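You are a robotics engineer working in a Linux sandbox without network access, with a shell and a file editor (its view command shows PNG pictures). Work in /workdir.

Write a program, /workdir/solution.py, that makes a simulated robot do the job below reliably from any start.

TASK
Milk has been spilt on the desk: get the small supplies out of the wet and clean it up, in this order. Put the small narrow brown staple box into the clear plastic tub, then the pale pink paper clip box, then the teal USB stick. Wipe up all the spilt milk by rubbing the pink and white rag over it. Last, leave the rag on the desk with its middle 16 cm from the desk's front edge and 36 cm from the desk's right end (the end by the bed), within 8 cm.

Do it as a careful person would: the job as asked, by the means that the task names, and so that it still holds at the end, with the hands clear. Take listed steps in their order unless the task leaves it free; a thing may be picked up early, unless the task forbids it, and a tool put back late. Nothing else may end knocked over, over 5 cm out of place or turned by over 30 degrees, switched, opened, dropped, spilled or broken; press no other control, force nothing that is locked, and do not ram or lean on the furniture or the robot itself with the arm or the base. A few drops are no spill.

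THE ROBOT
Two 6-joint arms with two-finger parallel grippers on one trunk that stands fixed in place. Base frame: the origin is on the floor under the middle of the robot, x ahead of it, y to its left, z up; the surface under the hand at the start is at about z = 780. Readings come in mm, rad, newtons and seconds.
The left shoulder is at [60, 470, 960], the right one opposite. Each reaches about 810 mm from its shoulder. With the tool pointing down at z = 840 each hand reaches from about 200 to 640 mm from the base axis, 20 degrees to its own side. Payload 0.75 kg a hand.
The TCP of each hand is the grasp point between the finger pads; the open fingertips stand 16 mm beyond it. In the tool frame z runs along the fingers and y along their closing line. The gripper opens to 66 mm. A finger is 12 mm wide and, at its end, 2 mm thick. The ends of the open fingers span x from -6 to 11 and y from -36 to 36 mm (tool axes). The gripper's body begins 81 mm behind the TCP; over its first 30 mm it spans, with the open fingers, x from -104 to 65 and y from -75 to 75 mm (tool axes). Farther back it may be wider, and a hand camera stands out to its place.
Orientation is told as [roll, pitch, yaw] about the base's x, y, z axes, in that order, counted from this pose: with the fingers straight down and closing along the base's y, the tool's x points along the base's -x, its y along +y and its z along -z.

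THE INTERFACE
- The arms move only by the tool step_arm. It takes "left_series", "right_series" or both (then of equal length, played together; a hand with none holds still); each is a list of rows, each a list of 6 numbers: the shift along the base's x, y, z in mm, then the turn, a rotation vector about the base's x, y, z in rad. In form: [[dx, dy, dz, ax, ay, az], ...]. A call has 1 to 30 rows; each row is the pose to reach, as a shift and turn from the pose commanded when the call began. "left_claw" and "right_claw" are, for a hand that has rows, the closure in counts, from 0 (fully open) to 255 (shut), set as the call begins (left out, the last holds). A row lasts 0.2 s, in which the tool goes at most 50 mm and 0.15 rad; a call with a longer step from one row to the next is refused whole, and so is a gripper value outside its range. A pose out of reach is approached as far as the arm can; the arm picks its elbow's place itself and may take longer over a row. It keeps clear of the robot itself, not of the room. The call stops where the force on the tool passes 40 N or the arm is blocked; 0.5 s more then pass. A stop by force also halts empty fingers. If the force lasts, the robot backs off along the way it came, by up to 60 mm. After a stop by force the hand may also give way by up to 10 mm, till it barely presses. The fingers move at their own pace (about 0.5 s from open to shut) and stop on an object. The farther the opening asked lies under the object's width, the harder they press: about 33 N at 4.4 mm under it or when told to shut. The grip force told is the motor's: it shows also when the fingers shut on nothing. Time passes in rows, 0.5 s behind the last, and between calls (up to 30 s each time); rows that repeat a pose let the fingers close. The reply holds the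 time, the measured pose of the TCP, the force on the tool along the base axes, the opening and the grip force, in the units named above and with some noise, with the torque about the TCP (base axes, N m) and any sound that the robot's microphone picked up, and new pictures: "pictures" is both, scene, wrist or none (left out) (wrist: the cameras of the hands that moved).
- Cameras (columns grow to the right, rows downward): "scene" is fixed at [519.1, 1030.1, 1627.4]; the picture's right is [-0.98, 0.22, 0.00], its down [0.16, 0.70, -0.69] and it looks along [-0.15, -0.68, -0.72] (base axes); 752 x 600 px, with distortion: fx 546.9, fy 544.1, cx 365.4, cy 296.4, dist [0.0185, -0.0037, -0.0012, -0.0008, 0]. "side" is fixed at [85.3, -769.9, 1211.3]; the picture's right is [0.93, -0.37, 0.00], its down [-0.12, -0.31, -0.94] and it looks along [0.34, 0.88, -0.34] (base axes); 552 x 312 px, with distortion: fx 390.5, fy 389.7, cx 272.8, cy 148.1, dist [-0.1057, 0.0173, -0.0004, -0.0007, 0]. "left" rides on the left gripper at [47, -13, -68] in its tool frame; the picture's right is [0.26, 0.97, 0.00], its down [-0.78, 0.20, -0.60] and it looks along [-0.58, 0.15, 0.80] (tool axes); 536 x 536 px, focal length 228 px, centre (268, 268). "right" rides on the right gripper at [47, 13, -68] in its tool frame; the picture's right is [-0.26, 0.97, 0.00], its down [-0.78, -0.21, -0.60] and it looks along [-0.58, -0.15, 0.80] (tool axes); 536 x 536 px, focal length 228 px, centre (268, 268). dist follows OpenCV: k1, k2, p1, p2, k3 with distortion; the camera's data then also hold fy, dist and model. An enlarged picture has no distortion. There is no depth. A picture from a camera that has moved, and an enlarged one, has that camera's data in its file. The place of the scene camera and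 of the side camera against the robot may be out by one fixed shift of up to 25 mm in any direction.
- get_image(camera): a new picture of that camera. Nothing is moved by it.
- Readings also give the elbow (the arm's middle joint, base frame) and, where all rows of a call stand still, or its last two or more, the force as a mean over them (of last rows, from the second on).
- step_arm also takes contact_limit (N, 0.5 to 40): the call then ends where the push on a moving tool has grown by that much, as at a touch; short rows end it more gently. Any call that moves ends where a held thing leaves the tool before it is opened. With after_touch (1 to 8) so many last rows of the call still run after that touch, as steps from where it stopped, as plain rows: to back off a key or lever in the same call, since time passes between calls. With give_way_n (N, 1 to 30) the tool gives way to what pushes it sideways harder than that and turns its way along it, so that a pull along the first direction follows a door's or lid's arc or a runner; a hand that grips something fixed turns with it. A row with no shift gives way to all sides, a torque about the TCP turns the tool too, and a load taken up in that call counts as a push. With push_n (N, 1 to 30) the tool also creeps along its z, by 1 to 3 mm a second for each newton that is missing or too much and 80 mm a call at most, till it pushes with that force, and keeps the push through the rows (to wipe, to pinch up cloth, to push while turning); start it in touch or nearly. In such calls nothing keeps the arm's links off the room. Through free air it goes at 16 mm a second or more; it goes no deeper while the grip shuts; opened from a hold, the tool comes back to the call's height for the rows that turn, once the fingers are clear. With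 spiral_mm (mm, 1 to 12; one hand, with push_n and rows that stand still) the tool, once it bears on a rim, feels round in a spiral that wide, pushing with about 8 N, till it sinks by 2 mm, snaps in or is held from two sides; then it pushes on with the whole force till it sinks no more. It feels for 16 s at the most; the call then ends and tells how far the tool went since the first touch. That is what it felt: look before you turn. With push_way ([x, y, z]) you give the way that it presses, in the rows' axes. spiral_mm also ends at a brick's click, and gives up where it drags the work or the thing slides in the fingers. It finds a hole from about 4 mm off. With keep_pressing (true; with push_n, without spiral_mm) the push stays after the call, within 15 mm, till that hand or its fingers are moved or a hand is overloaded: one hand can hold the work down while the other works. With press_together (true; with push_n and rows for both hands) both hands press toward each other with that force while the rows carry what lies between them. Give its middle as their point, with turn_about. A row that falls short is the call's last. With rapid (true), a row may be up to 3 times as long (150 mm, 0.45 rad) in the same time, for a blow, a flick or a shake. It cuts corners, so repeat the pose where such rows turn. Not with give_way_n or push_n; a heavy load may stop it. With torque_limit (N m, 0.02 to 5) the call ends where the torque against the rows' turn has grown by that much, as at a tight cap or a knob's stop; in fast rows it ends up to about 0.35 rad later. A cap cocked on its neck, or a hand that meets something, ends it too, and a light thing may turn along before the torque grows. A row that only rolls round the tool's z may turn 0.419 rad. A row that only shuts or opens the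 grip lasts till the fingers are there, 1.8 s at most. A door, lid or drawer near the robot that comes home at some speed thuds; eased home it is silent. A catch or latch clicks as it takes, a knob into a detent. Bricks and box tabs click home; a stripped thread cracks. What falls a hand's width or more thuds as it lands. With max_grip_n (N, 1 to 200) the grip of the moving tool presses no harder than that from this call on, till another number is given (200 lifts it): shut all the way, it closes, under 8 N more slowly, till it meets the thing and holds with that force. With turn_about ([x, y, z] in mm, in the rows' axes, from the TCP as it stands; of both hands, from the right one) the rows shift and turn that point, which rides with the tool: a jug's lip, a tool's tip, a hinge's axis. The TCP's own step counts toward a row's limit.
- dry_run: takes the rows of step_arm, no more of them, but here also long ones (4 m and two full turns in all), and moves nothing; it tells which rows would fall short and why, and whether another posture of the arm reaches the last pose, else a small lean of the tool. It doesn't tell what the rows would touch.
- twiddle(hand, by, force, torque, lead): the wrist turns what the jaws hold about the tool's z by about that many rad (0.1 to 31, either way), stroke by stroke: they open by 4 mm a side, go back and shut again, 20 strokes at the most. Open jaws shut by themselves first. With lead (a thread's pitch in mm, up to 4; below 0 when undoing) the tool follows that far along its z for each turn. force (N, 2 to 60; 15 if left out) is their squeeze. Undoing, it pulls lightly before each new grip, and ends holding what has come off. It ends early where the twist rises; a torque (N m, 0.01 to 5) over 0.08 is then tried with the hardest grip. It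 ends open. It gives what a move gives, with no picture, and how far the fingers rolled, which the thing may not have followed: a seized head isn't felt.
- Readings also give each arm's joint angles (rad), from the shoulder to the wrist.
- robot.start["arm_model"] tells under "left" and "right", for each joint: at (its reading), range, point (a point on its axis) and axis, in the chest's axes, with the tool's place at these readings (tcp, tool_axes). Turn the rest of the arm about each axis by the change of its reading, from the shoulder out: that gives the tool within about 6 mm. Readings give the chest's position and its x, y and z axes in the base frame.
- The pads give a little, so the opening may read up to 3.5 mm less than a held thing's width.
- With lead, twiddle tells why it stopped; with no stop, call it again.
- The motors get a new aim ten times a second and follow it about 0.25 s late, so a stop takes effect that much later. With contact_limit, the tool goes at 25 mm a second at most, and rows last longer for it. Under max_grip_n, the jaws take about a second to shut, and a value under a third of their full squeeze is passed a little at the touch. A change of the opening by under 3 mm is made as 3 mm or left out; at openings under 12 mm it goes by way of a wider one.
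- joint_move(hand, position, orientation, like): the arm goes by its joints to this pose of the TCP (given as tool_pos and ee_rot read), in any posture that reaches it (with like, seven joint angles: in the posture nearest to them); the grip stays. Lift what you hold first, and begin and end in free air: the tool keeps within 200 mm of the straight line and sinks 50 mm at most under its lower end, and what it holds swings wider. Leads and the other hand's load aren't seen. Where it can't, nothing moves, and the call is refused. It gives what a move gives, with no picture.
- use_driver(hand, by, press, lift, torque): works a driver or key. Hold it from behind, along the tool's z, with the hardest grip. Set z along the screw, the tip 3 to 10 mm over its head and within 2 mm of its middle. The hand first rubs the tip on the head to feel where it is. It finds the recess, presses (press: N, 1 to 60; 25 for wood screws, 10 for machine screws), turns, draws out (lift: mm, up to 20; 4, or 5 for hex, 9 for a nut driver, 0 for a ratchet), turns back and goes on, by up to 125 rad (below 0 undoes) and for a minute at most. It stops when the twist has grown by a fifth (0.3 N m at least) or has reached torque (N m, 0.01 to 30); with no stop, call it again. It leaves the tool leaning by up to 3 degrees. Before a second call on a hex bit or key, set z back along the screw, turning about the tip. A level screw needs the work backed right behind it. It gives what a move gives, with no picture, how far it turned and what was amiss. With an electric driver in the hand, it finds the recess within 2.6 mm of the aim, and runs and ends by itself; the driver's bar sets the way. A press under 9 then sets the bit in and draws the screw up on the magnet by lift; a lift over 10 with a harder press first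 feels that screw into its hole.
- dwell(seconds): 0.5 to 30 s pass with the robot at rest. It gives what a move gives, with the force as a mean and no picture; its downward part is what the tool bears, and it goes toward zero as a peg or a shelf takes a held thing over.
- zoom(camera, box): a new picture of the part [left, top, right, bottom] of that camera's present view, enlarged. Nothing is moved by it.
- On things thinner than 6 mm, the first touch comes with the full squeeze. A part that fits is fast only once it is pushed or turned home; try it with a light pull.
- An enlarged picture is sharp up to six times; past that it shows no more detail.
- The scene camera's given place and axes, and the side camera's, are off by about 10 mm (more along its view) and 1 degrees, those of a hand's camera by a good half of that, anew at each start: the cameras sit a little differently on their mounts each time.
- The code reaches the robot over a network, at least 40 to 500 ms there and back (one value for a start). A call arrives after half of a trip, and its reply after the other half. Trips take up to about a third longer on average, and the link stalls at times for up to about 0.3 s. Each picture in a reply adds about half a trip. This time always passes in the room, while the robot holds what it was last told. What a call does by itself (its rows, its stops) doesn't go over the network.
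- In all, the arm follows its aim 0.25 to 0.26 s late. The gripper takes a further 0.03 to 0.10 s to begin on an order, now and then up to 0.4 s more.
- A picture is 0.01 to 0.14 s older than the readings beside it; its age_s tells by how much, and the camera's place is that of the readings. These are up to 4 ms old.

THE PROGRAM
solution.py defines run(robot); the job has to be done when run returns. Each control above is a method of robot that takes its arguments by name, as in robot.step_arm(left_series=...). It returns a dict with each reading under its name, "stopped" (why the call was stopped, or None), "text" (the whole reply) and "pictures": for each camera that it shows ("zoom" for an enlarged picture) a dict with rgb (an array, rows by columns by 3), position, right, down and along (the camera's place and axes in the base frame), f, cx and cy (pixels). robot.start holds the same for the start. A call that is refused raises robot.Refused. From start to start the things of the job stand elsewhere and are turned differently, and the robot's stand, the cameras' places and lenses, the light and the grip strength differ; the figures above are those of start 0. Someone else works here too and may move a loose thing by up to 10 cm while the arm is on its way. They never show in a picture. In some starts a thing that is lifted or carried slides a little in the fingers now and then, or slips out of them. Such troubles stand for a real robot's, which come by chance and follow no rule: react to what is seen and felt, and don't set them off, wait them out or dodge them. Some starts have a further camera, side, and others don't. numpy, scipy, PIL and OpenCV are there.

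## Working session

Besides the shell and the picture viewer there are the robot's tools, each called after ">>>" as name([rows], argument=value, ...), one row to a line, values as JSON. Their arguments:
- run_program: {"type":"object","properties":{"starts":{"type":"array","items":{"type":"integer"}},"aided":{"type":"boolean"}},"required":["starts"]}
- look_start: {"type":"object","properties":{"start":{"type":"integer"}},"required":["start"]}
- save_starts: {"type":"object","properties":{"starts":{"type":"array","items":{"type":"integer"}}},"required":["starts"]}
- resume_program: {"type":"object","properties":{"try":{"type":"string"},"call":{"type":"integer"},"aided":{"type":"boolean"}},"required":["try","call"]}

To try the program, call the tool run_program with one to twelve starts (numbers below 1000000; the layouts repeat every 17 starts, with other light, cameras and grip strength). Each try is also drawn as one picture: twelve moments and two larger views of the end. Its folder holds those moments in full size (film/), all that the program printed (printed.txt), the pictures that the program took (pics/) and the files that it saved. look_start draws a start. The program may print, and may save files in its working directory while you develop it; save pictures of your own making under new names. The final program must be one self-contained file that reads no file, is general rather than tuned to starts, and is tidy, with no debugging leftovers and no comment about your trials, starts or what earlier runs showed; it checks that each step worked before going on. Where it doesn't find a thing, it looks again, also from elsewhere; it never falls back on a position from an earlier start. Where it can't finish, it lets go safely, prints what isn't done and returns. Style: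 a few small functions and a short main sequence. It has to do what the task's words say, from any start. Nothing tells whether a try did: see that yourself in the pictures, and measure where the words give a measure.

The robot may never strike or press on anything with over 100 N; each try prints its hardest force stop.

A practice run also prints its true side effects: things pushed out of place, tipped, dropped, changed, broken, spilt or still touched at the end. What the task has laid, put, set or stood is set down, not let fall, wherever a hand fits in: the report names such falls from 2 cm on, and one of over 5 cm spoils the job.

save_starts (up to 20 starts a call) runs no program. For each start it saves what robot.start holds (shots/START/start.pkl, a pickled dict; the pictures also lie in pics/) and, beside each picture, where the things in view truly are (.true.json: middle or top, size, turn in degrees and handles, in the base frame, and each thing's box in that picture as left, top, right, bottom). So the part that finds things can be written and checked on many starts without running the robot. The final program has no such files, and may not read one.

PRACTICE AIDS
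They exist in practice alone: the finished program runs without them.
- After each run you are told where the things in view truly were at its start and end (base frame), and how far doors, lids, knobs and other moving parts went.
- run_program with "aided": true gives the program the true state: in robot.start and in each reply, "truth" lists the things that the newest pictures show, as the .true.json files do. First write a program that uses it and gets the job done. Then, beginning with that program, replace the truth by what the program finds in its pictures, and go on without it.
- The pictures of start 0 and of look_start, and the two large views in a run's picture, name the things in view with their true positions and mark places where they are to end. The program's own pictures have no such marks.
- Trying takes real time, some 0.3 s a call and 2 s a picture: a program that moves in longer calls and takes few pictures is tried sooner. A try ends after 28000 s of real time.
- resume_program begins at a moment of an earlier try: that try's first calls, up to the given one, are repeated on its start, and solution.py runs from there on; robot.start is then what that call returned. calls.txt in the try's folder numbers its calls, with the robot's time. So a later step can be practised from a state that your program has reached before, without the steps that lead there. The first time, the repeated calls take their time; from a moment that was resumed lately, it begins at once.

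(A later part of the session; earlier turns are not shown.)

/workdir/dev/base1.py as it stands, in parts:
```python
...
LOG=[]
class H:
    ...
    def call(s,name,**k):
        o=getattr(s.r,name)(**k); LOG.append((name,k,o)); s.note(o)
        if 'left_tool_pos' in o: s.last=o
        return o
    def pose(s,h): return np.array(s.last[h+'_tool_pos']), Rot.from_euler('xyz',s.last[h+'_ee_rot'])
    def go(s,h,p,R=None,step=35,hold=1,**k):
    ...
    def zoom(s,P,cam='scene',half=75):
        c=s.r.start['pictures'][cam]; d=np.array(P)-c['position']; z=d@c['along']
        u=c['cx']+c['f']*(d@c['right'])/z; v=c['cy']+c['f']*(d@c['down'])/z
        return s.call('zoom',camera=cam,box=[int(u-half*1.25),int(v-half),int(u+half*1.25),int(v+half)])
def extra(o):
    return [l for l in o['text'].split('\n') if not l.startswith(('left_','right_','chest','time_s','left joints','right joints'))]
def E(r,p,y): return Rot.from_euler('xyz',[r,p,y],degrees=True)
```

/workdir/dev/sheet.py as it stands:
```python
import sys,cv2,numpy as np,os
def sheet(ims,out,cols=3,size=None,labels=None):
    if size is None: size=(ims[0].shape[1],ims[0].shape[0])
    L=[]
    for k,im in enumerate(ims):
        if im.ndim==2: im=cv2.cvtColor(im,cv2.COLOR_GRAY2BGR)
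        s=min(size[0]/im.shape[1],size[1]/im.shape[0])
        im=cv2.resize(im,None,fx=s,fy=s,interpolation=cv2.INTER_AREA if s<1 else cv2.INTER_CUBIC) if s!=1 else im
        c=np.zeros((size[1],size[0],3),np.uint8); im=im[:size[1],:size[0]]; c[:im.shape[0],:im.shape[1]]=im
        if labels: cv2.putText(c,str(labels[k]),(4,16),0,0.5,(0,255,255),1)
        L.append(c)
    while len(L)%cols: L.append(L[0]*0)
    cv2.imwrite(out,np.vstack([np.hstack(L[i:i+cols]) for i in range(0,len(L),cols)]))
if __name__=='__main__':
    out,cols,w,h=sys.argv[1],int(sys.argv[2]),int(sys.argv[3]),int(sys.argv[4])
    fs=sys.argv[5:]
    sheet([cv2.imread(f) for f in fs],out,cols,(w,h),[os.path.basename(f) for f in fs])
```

View /workdir/view/a.png

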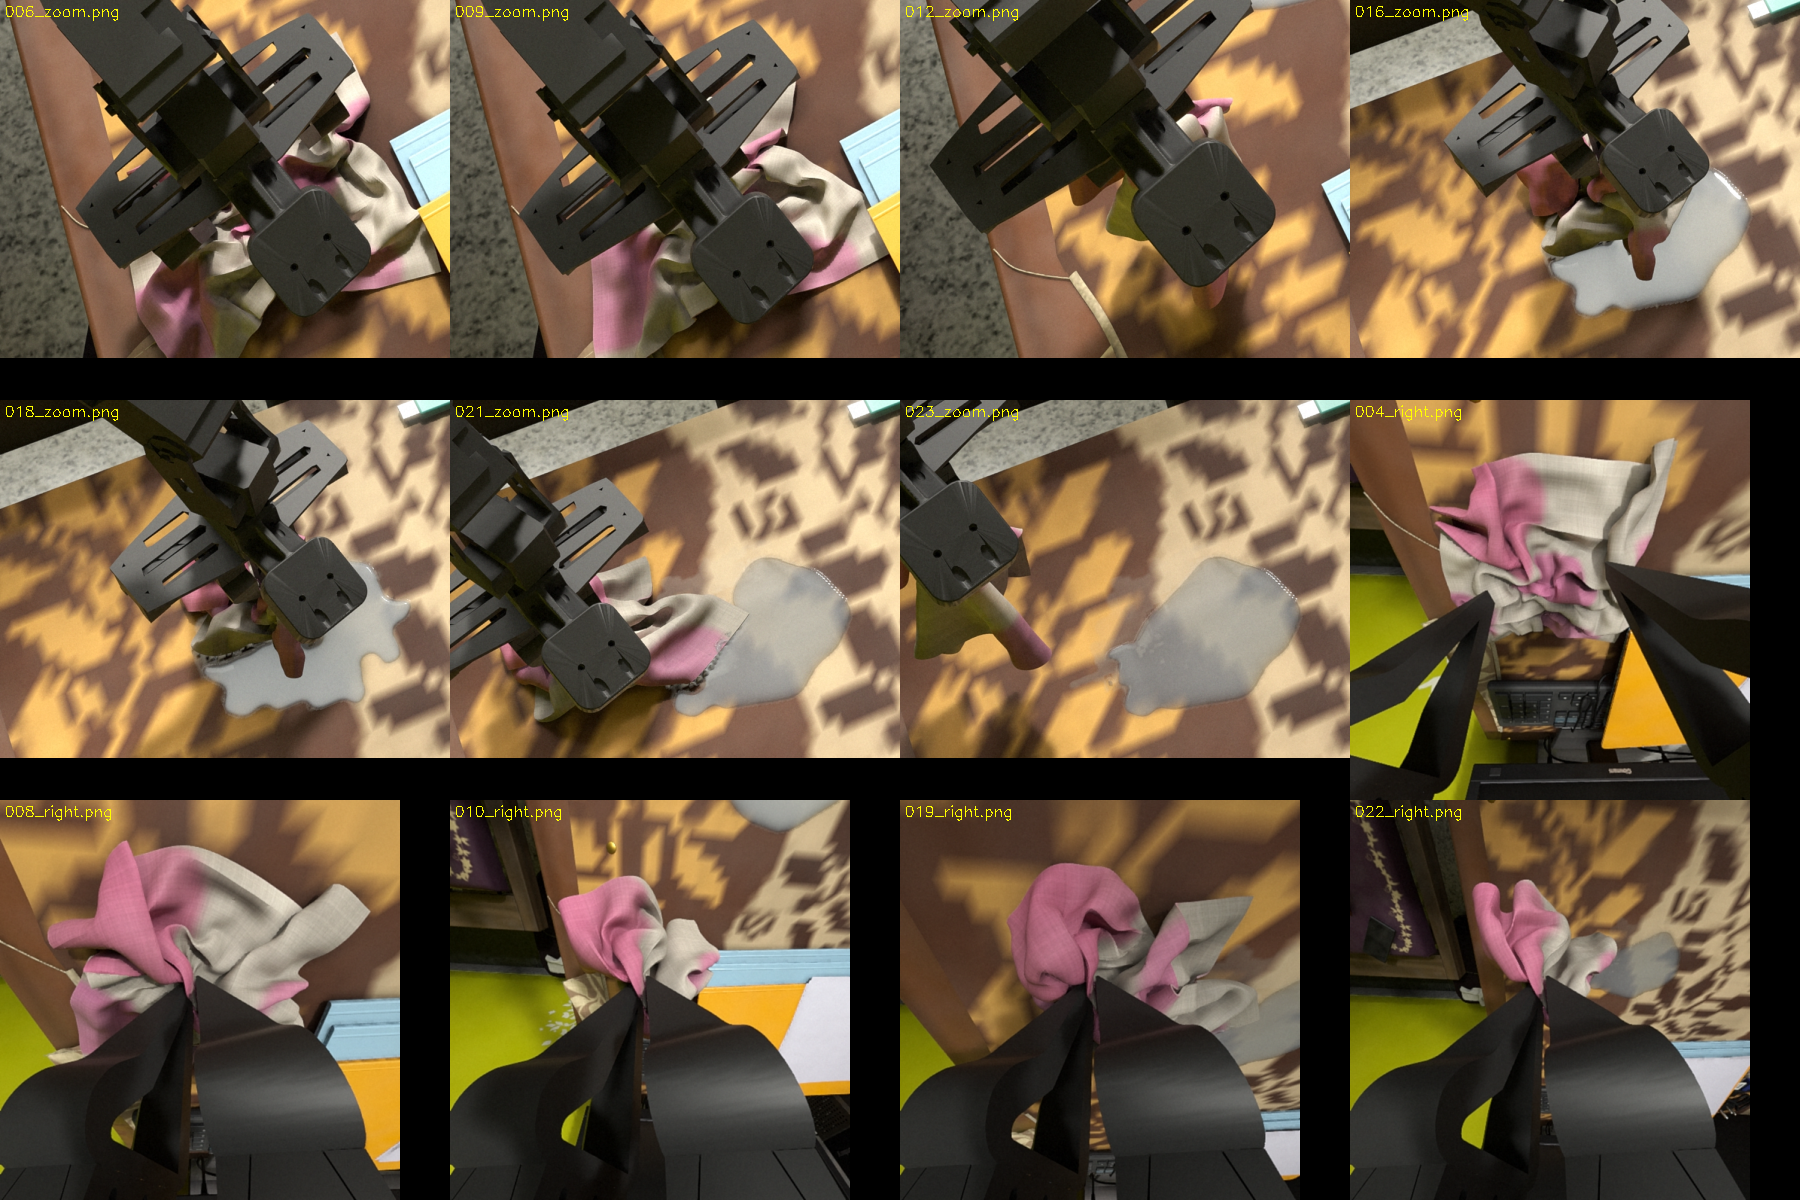

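```bash
cd /workdir; tail -3 runs/003_start2/calls.txt; cat dev/base1.py > solution.py; cat >> solution.py <<'EOF'
def path(h,pts,R,step=12,**k):
    p0=h.cmd['right'][0]; P=[p0[:2]]+[np.array(p,float) for p in pts]; rows=[]
    for a,b in zip(P,P[1:]):
        n=int(np.ceil(np.linalg.norm(b-a)/step))
        rows+=[a+(b-a)*i/n for i in range(1,n+1)]
    for i in range(0,len(rows),30):
        p0=h.cmd['right'][0]
        o=h.call('step_arm',right_series=[[float(r[0]-p0[0]),float(r[1]-p0[1]),0,0,0,0] for r in rows[i:i+30]],**k)
        h.cmd['right']=(np.r_[rows[i:i+30][-1],h.pose('right')[0][2]],R)
        print('path',rows[i:i+30][-1],h.pose('right')[0],o['right_force'],o['right_width'],o['stopped'],o['time_s'],extra(o))
def run(robot):
    h=H(robot)
    robot.start['pictures']['scene']=h.call('get_image',camera='scene')['pictures']['scene']
    milk=np.array([385,-160,780.])
    R=E(0,0,15)
    h.go('left',[300,100,1030],E(0,0,-30))
    for k in range(2):
        h.go('right',[milk[0]+70,milk[1]-90,900],R,step=30)
        h.go('right',[milk[0]+70,milk[1]-90,815],R,step=20)
        h.go('right',h.cmd['right'][0],R,hold=7,push_n=5)
        pts=[]
        for j,x in enumerate((60,30,0,-30,-60)):
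            ys=(-90,90) if j%2==0 else (90,-90)
            pts+=[(milk[0]+x,milk[1]+y) for y in ys]
        path(h,pts,R,step=20,push_n=5)
        h.zoom(milk)
        p=h.cmd['right'][0]
        h.go('right',[p[0],p[1],960],R,step=35)
        h.go('right',[400,-330,980],R,step=45,pictures='wrist')
        h.zoom(milk); print(h.T['pink rag'])
        h.call('get_image',camera='left')
    pickle.dump(LOG,open('log.pkl','wb'))
EOF
```

```text
16 31.1 s zoom
17 33.9 s step_arm
18 34.1 s zoom
```

>>> resume_program(try="003_start2", call=17, aided=true)

```text
start 2: the program ran to its end; ended at 84 s after 22 calls; force stops 0; side effects: rag is still touched; picture: runs/004_start2/film.png
truly, at the start (base frame, mm): staple box middle [447.0, 120.0, 793.0], turned 60.0 degrees; clear tub middle [310.0, 304.0, 810.0], turned -172.0 degrees; paper clip box middle [246.0, 112.0, 791.0], turned -73.0 degrees; usb stick middle [275.0, -1.0, 784.0], turned -90.0 degrees; pink rag middle [569.0, -267.0, 788.0], its own corners [[487.0, -201.0, 781.0], [535.0, -323.0, 781.0], [646.0, -342.0, 785.0], [647.0, -190.0, 781.0]], 46% lying open; front desk strip top [355.0, 285.0, 780.0], turned -90.0 degrees; lower blue folder cover middle [674.0, -12.0, 796.0], turned to -0.0 degrees (shut 0.0, open 178.0); lower blue folder middle [673.0, -13.0, 794.0], turned -86.0 degrees; upper blue folder cover middle [689.0, -5.0, 801.0], turned to -0.0 degrees (shut 0.0, open 178.0); upper blue folder middle [688.0, -6.0, 799.0], turned -86.0 degrees
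truly, at the end (base frame, mm): staple box middle [447.0, 120.0, 793.0], turned 60.0 degrees; clear tub middle [310.0, 304.0, 810.0], turned -172.0 degrees; paper clip box middle [246.0, 112.0, 791.0], turned -73.0 degrees; usb stick middle [275.0, -1.0, 784.0], turned -90.0 degrees; pink rag middle [402.0, -330.0, 916.0], its own corners [[415.0, -295.0, 867.0], [403.0, -366.0, 892.0], [399.0, -343.0, 832.0], [437.0, -323.0, 837.0]], 13% lying open; front desk strip top [355.0, 285.0, 780.0], turned -90.0 degrees; number pad dot key middle [735.0, -297.0, 796.0], slid to -0.0 (shut 0.0, open 3.0); number pad zero key middle [735.0, -269.0, 796.0], slid to -0.0 (shut 0.0, open 3.0); number pad enter key middle [745.0, -316.0, 796.0], slid to -0.0 (shut 0.0, open 3.0); right key middle [735.0, -236.0, 796.0], slid to -0.0 (shut 0.0, open 3.0); number pad one key middle [754.0, -260.0, 796.0], slid to -0.0 (shut 0.0, open 3.0); near power lead middle [586.0, 304.0, 786.0]; number pad plus key middle [782.0, -316.0, 796.0], slid to -0.0 (shut 0.0, open 3.0); crumpled plastic bag middle [596.0, 288.0, 784.0], its own corners [[509.0, 391.0, 787.0], [519.0, 202.0, 780.0], [680.0, 184.0, 781.0], [678.0, 384.0, 780.0]], 80% lying open; near lead plug middle [609.0, 283.0, 800.0], turned 35.0 degrees; video lead middle [657.0, 104.0, 784.0]
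truly, parts that move: lower blue folder cover turns from 0 (shut) to 178 (open) degrees: -0 at the start, -0 to -0 on the way, -0 at the end; upper blue folder cover turns from 0 (shut) to 178 (open) degrees: -0 at the start, -0 to -0 on the way, -0 at the end; number pad zero key slides from 0 (shut) to 3 (open) mm: -0 at the start, -0 to -0 on the way, -0 at the end; number pad dot key slides from 0 (shut) to 3 (open) mm: -0 at the start, -0 to -0 on the way, -0 at the end; right key slides from 0 (shut) to 3 (open) mm: -0 at the start, -0 to -0 on the way, -0 at the end; down key slides from 0 (shut) to 3 (open) mm: -0 at the start, -0 to -0 on the way, -0 at the end; number pad enter key slides from 0 (shut) to 3 (open) mm: -0 at the start, -0 to -0 on the way, -0 at the end; number pad one key slides from 0 (shut) to 3 (open) mm: -0 at the start, -0 to -0 on the way, -0 at the end
left to [ 300  100 1030] err [ 0.2  3.8 -0.6] [-0.6 -0.3  0.1] F [-9.1, 15.0, -6.2] w 66.0 0.1 None 37.0 []
right to [ 455. -250.  900.] err [-1.1 -0.8  9.9] [ 0.8 -1.  -0.1] F [-14.7, -8.0, -0.3] w 3.4 25.7 None 38.7 []
right to [ 455. -250.  815.] err [ 3.5  1.3 14.2] [ 1.  -1.7 -0.2] F [4.9, 1.3, 6.4] w 3.4 25.8 None 40.6 []
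right to [ 455. -250.  815.] err [ 4.   1.7 -9.5] [ 1.1 -1.8 -0.2] F [3.9, 2.9, 5.8] w 3.4 26.1 None 42.9 []
path [ 385. -110.] [ 387.  -114.8  796.7] [-10.2, -14.2, 9.0] 3.4 None 49.6 []
path [325. -70.] [327.6 -74.1 796.4] [-8.4, -15.6, 8.9] 3.4 None 55.1 []
right to [325. -70. 960.] err [ -1.7  -2.6 -26. ] [-1.4 -0.4  0. ] F [-1.1, -1.4, -8.1] w 3.4 26.1 None 57.4 []
right to [ 400 -330  980] err [  2.5   1.5 -13. ] [ 0.4 -0.4  0. ] F [14.7, 7.3, 0.2] w 3.4 25.7 None 59.7 []
{'name': 'pink rag', 'centre': [404.0, -331.0, 915.0], 'corners': [[460.0, -339.0, 867.0], [421.0, -284.0, 917.0], [355.0, -319.0, 912.0], [375.0, -367.0, 900.0]], 'top_z': 970.0, 'own_corners': [[414.0, -302.0, 864.0], [391.0, -364.0, 885.0], [408.0, -348.0, 833.0], [428.0, -343.0, 836.0]], 'lies_open': 0.13}
right to [ 455. -250.  900.] err [-3.4 -2.  -7.2] [ 0.6 -0.8  0. ] F [-14.4, -8.4, 0.6] w 3.4 26.2 None 62.3 []
right to [ 455. -250.  815.] err [ 0.3  0.7 -1.5] [ 1.  -1.7  0. ] F [4.0, 0.5, 4.7] w 3.4 25.4 None 64.2 []
right to [ 455. -250.  815.] err [  2.4   2.  -15.7] [ 1.3 -2.   0. ] F [3.0, 1.4, 11.3] w 3.4 26.1 None 66.5 []
path [ 385. -110.] [ 385.2 -115.6  798.6] [-10.0, -15.2, 7.3] 3.4 None 73.2 []
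path [325. -70.] [325.9 -75.8 798.4] [-8.5, -16.2, 9.5] 3.4 None 78.7 []
right to [325. -70. 960.] err [ -2.8  -4.1 -25.2] [-1.4 -0.5 -0.2] F [-0.6, -2.6, -9.0] w 3.4 25.7 None 80.9 []
right to [ 400 -330  980] err [  0.5   1.3 -11.7] [ 0.4 -0.5  0. ] F [14.0, 6.8, 0.7] w 3.4 26.1 None 83.2 []
{'name': 'pink rag', 'centre': [401.0, -331.0, 916.0], 'corners': [[445.0, -365.0, 869.0], [414.0, -285.0, 902.0], [348.0, -323.0, 916.0], [379.0, -370.0, 907.0]], 'top_z': 971.0, 'own_corners': [[417.0, -297.0, 866.0], [403.0, -366.0, 892.0], [397.0, -345.0, 833.0], [436.0, -328.0, 836.0]], 'lies_open': 0.13}
```

```bash
cd /workdir; cd runs/004_start2/pics; ls *.png | tr '\n' ' '; python3 /workdir/dev/sheet.py /workdir/view/a.png 3 600 500 $(ls *zoom.png | tail -4) $(ls *left.png | tail -1) $(ls *right.png | tail -1)
```

```text
023_right.png 024_scene.png 034_zoom.png 036_right.png 037_zoom.png 038_left.png 048_zoom.png 050_right.png 051_zoom.png 052_left.png 
```

View /workdir/view/a.png

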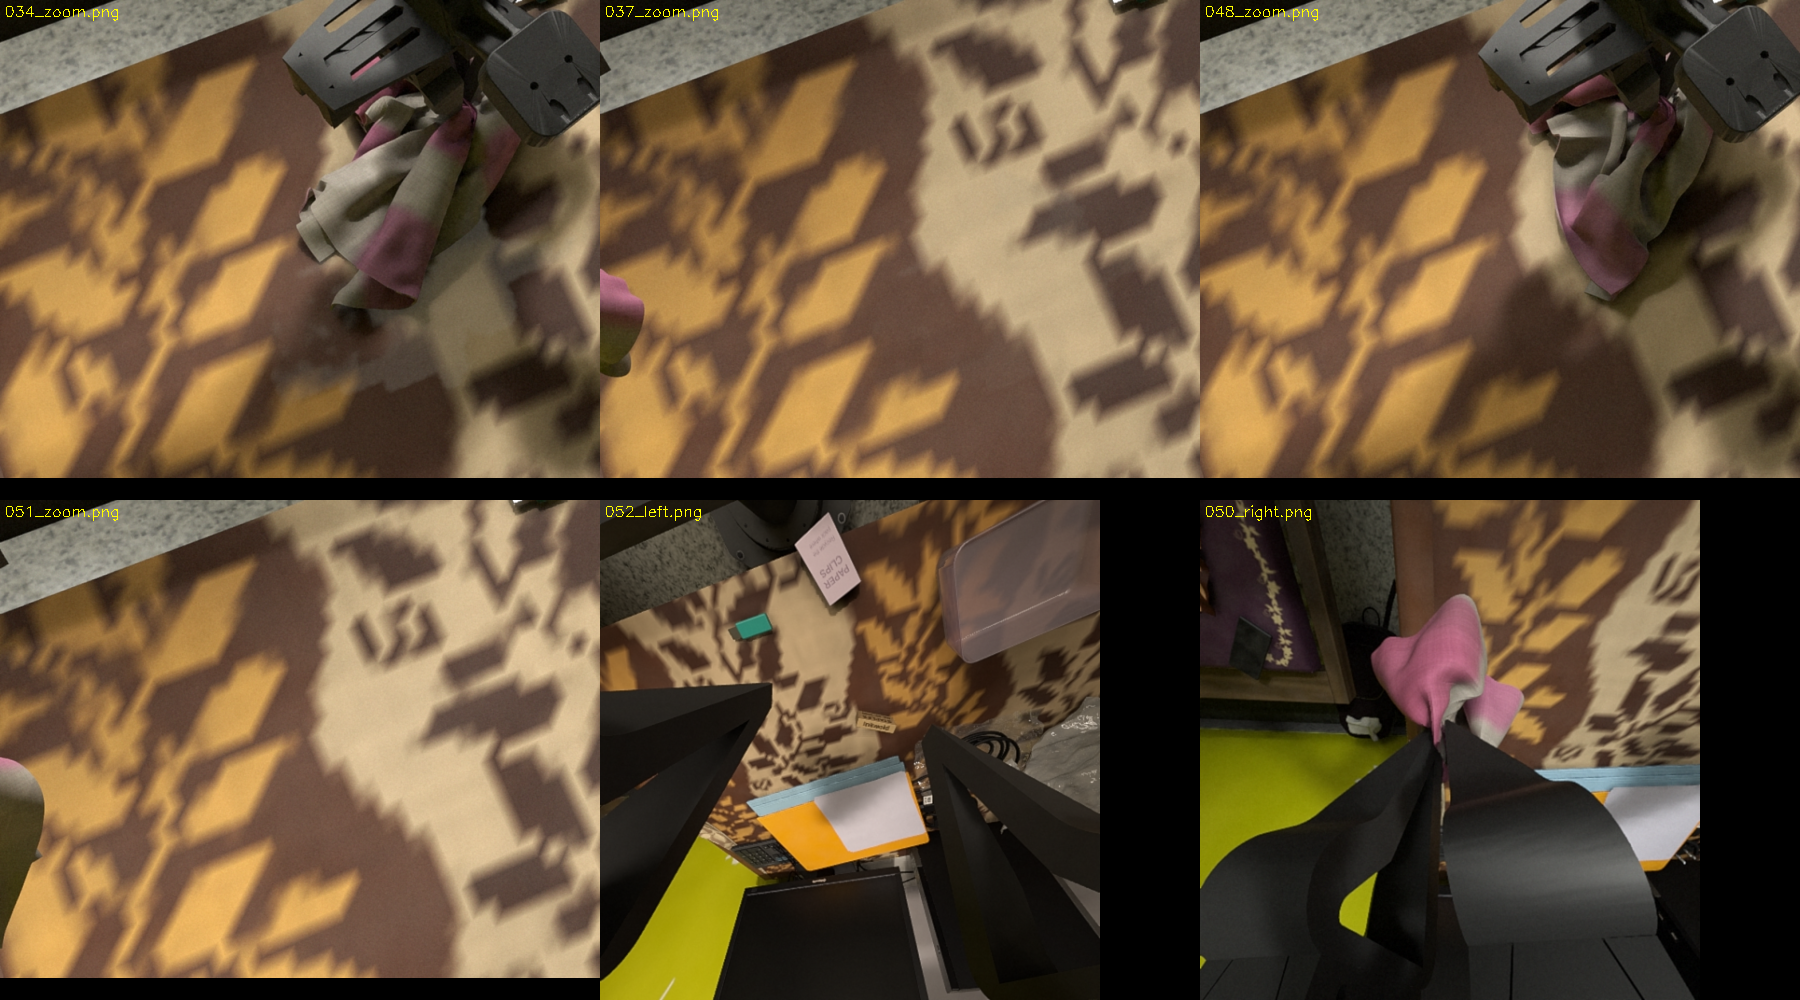

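```bash
cd /workdir; cat dev/base1.py > solution.py; cat >> solution.py <<'EOF'
def both(h,L,R,**k):
    out={}
    ds={}
    for hand,(p,Rr) in (('left',L),('right',R)):
        p0,R0=h.cmd[hand]; ds[hand]=np.r_[np.array(p)-p0,(Rr*R0.inv()).as_rotvec()]; h.cmd[hand]=(np.array(p,float),Rr)
    n=int(max(max(np.linalg.norm(d[:3])/45,np.linalg.norm(d[3:])/.14) for d in ds.values()))+1
    o=h.call('step_arm',**{hand+'_series':[list(map(float,d*min(i,n)/n)) for i in range(1,n+3)] for hand,d in ds.items()},**k)
    print('both',[np.round(h.pose(x)[0]-h.cmd[x][0]) for x in ds],o['stopped'],extra(o))
SH={'left':np.array([60,470]),'right':np.array([60,-470])}
def run(robot):
    h=H(robot)
    both(h,([300,130,1070],E(0,0,0)),([300,-130,1070],E(0,0,0)),pictures='wrist')
    both(h,([440,170,1050],E(0,0,0)),([440,-130,1050],E(0,0,0)),pictures='wrist')
    both(h,([430,370,1070],E(0,0,0)),([500,-330,1050],E(0,0,0)),pictures='wrist')
    both(h,([300,380,1070],E(0,0,0)),([300,-350,1070],E(0,0,0)),pictures='wrist')
    c=robot.start['pictures']['scene']
    for box in (((220,560),(-150,450)),((220,700),(-450,0))):
        P=np.array([[x,y,780] for x in box[0] for y in box[1]])-c['position']; z=P@c['along']
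        u=c['cx']+c['f']*(P@c['right'])/z; v=c['cy']+c['f']*(P@c['down'])/z
        h.call('zoom',camera='scene',box=[int(max(0,u.min())),int(max(0,v.min())),int(min(752,u.max())),int(min(600,v.max()))])
    t=h.T['clear tub']['centre']
    h.go('left',[t[0]+50,t[1],1000],E(0,0,0),pictures='wrist',step=45,hold=2)
    for name,off in (('staple box',0),('paper clip box',90),('usb stick',0)):
        t=h.T[name]; p=np.array(t['centre'][:2])
        hand='left' if np.linalg.norm(p-SH['left'])<570 else 'right'
        d=p-SH[hand]; nat=np.degrees(np.arctan2(d[1],d[0]))
        yaw=(t['yaw']+off-nat+90)%180-90+nat
        h.go(hand,[*p,920],E(0,0,yaw),pictures='wrist',step=45,hold=2)
        h.go(hand,[*p,860],E(0,0,yaw),pictures='wrist',step=45,hold=2)
        print(name,t['centre'],h.T[name]['centre'])
        h.go(hand,[*p,940],E(0,0,yaw),step=45)
        h.go(hand,[300,300 if hand=='left' else -300,1000],E(0,0,0),step=45)
    pickle.dump(LOG,open('log.pkl','wb'))
EOF
```

```text
(no output)
```

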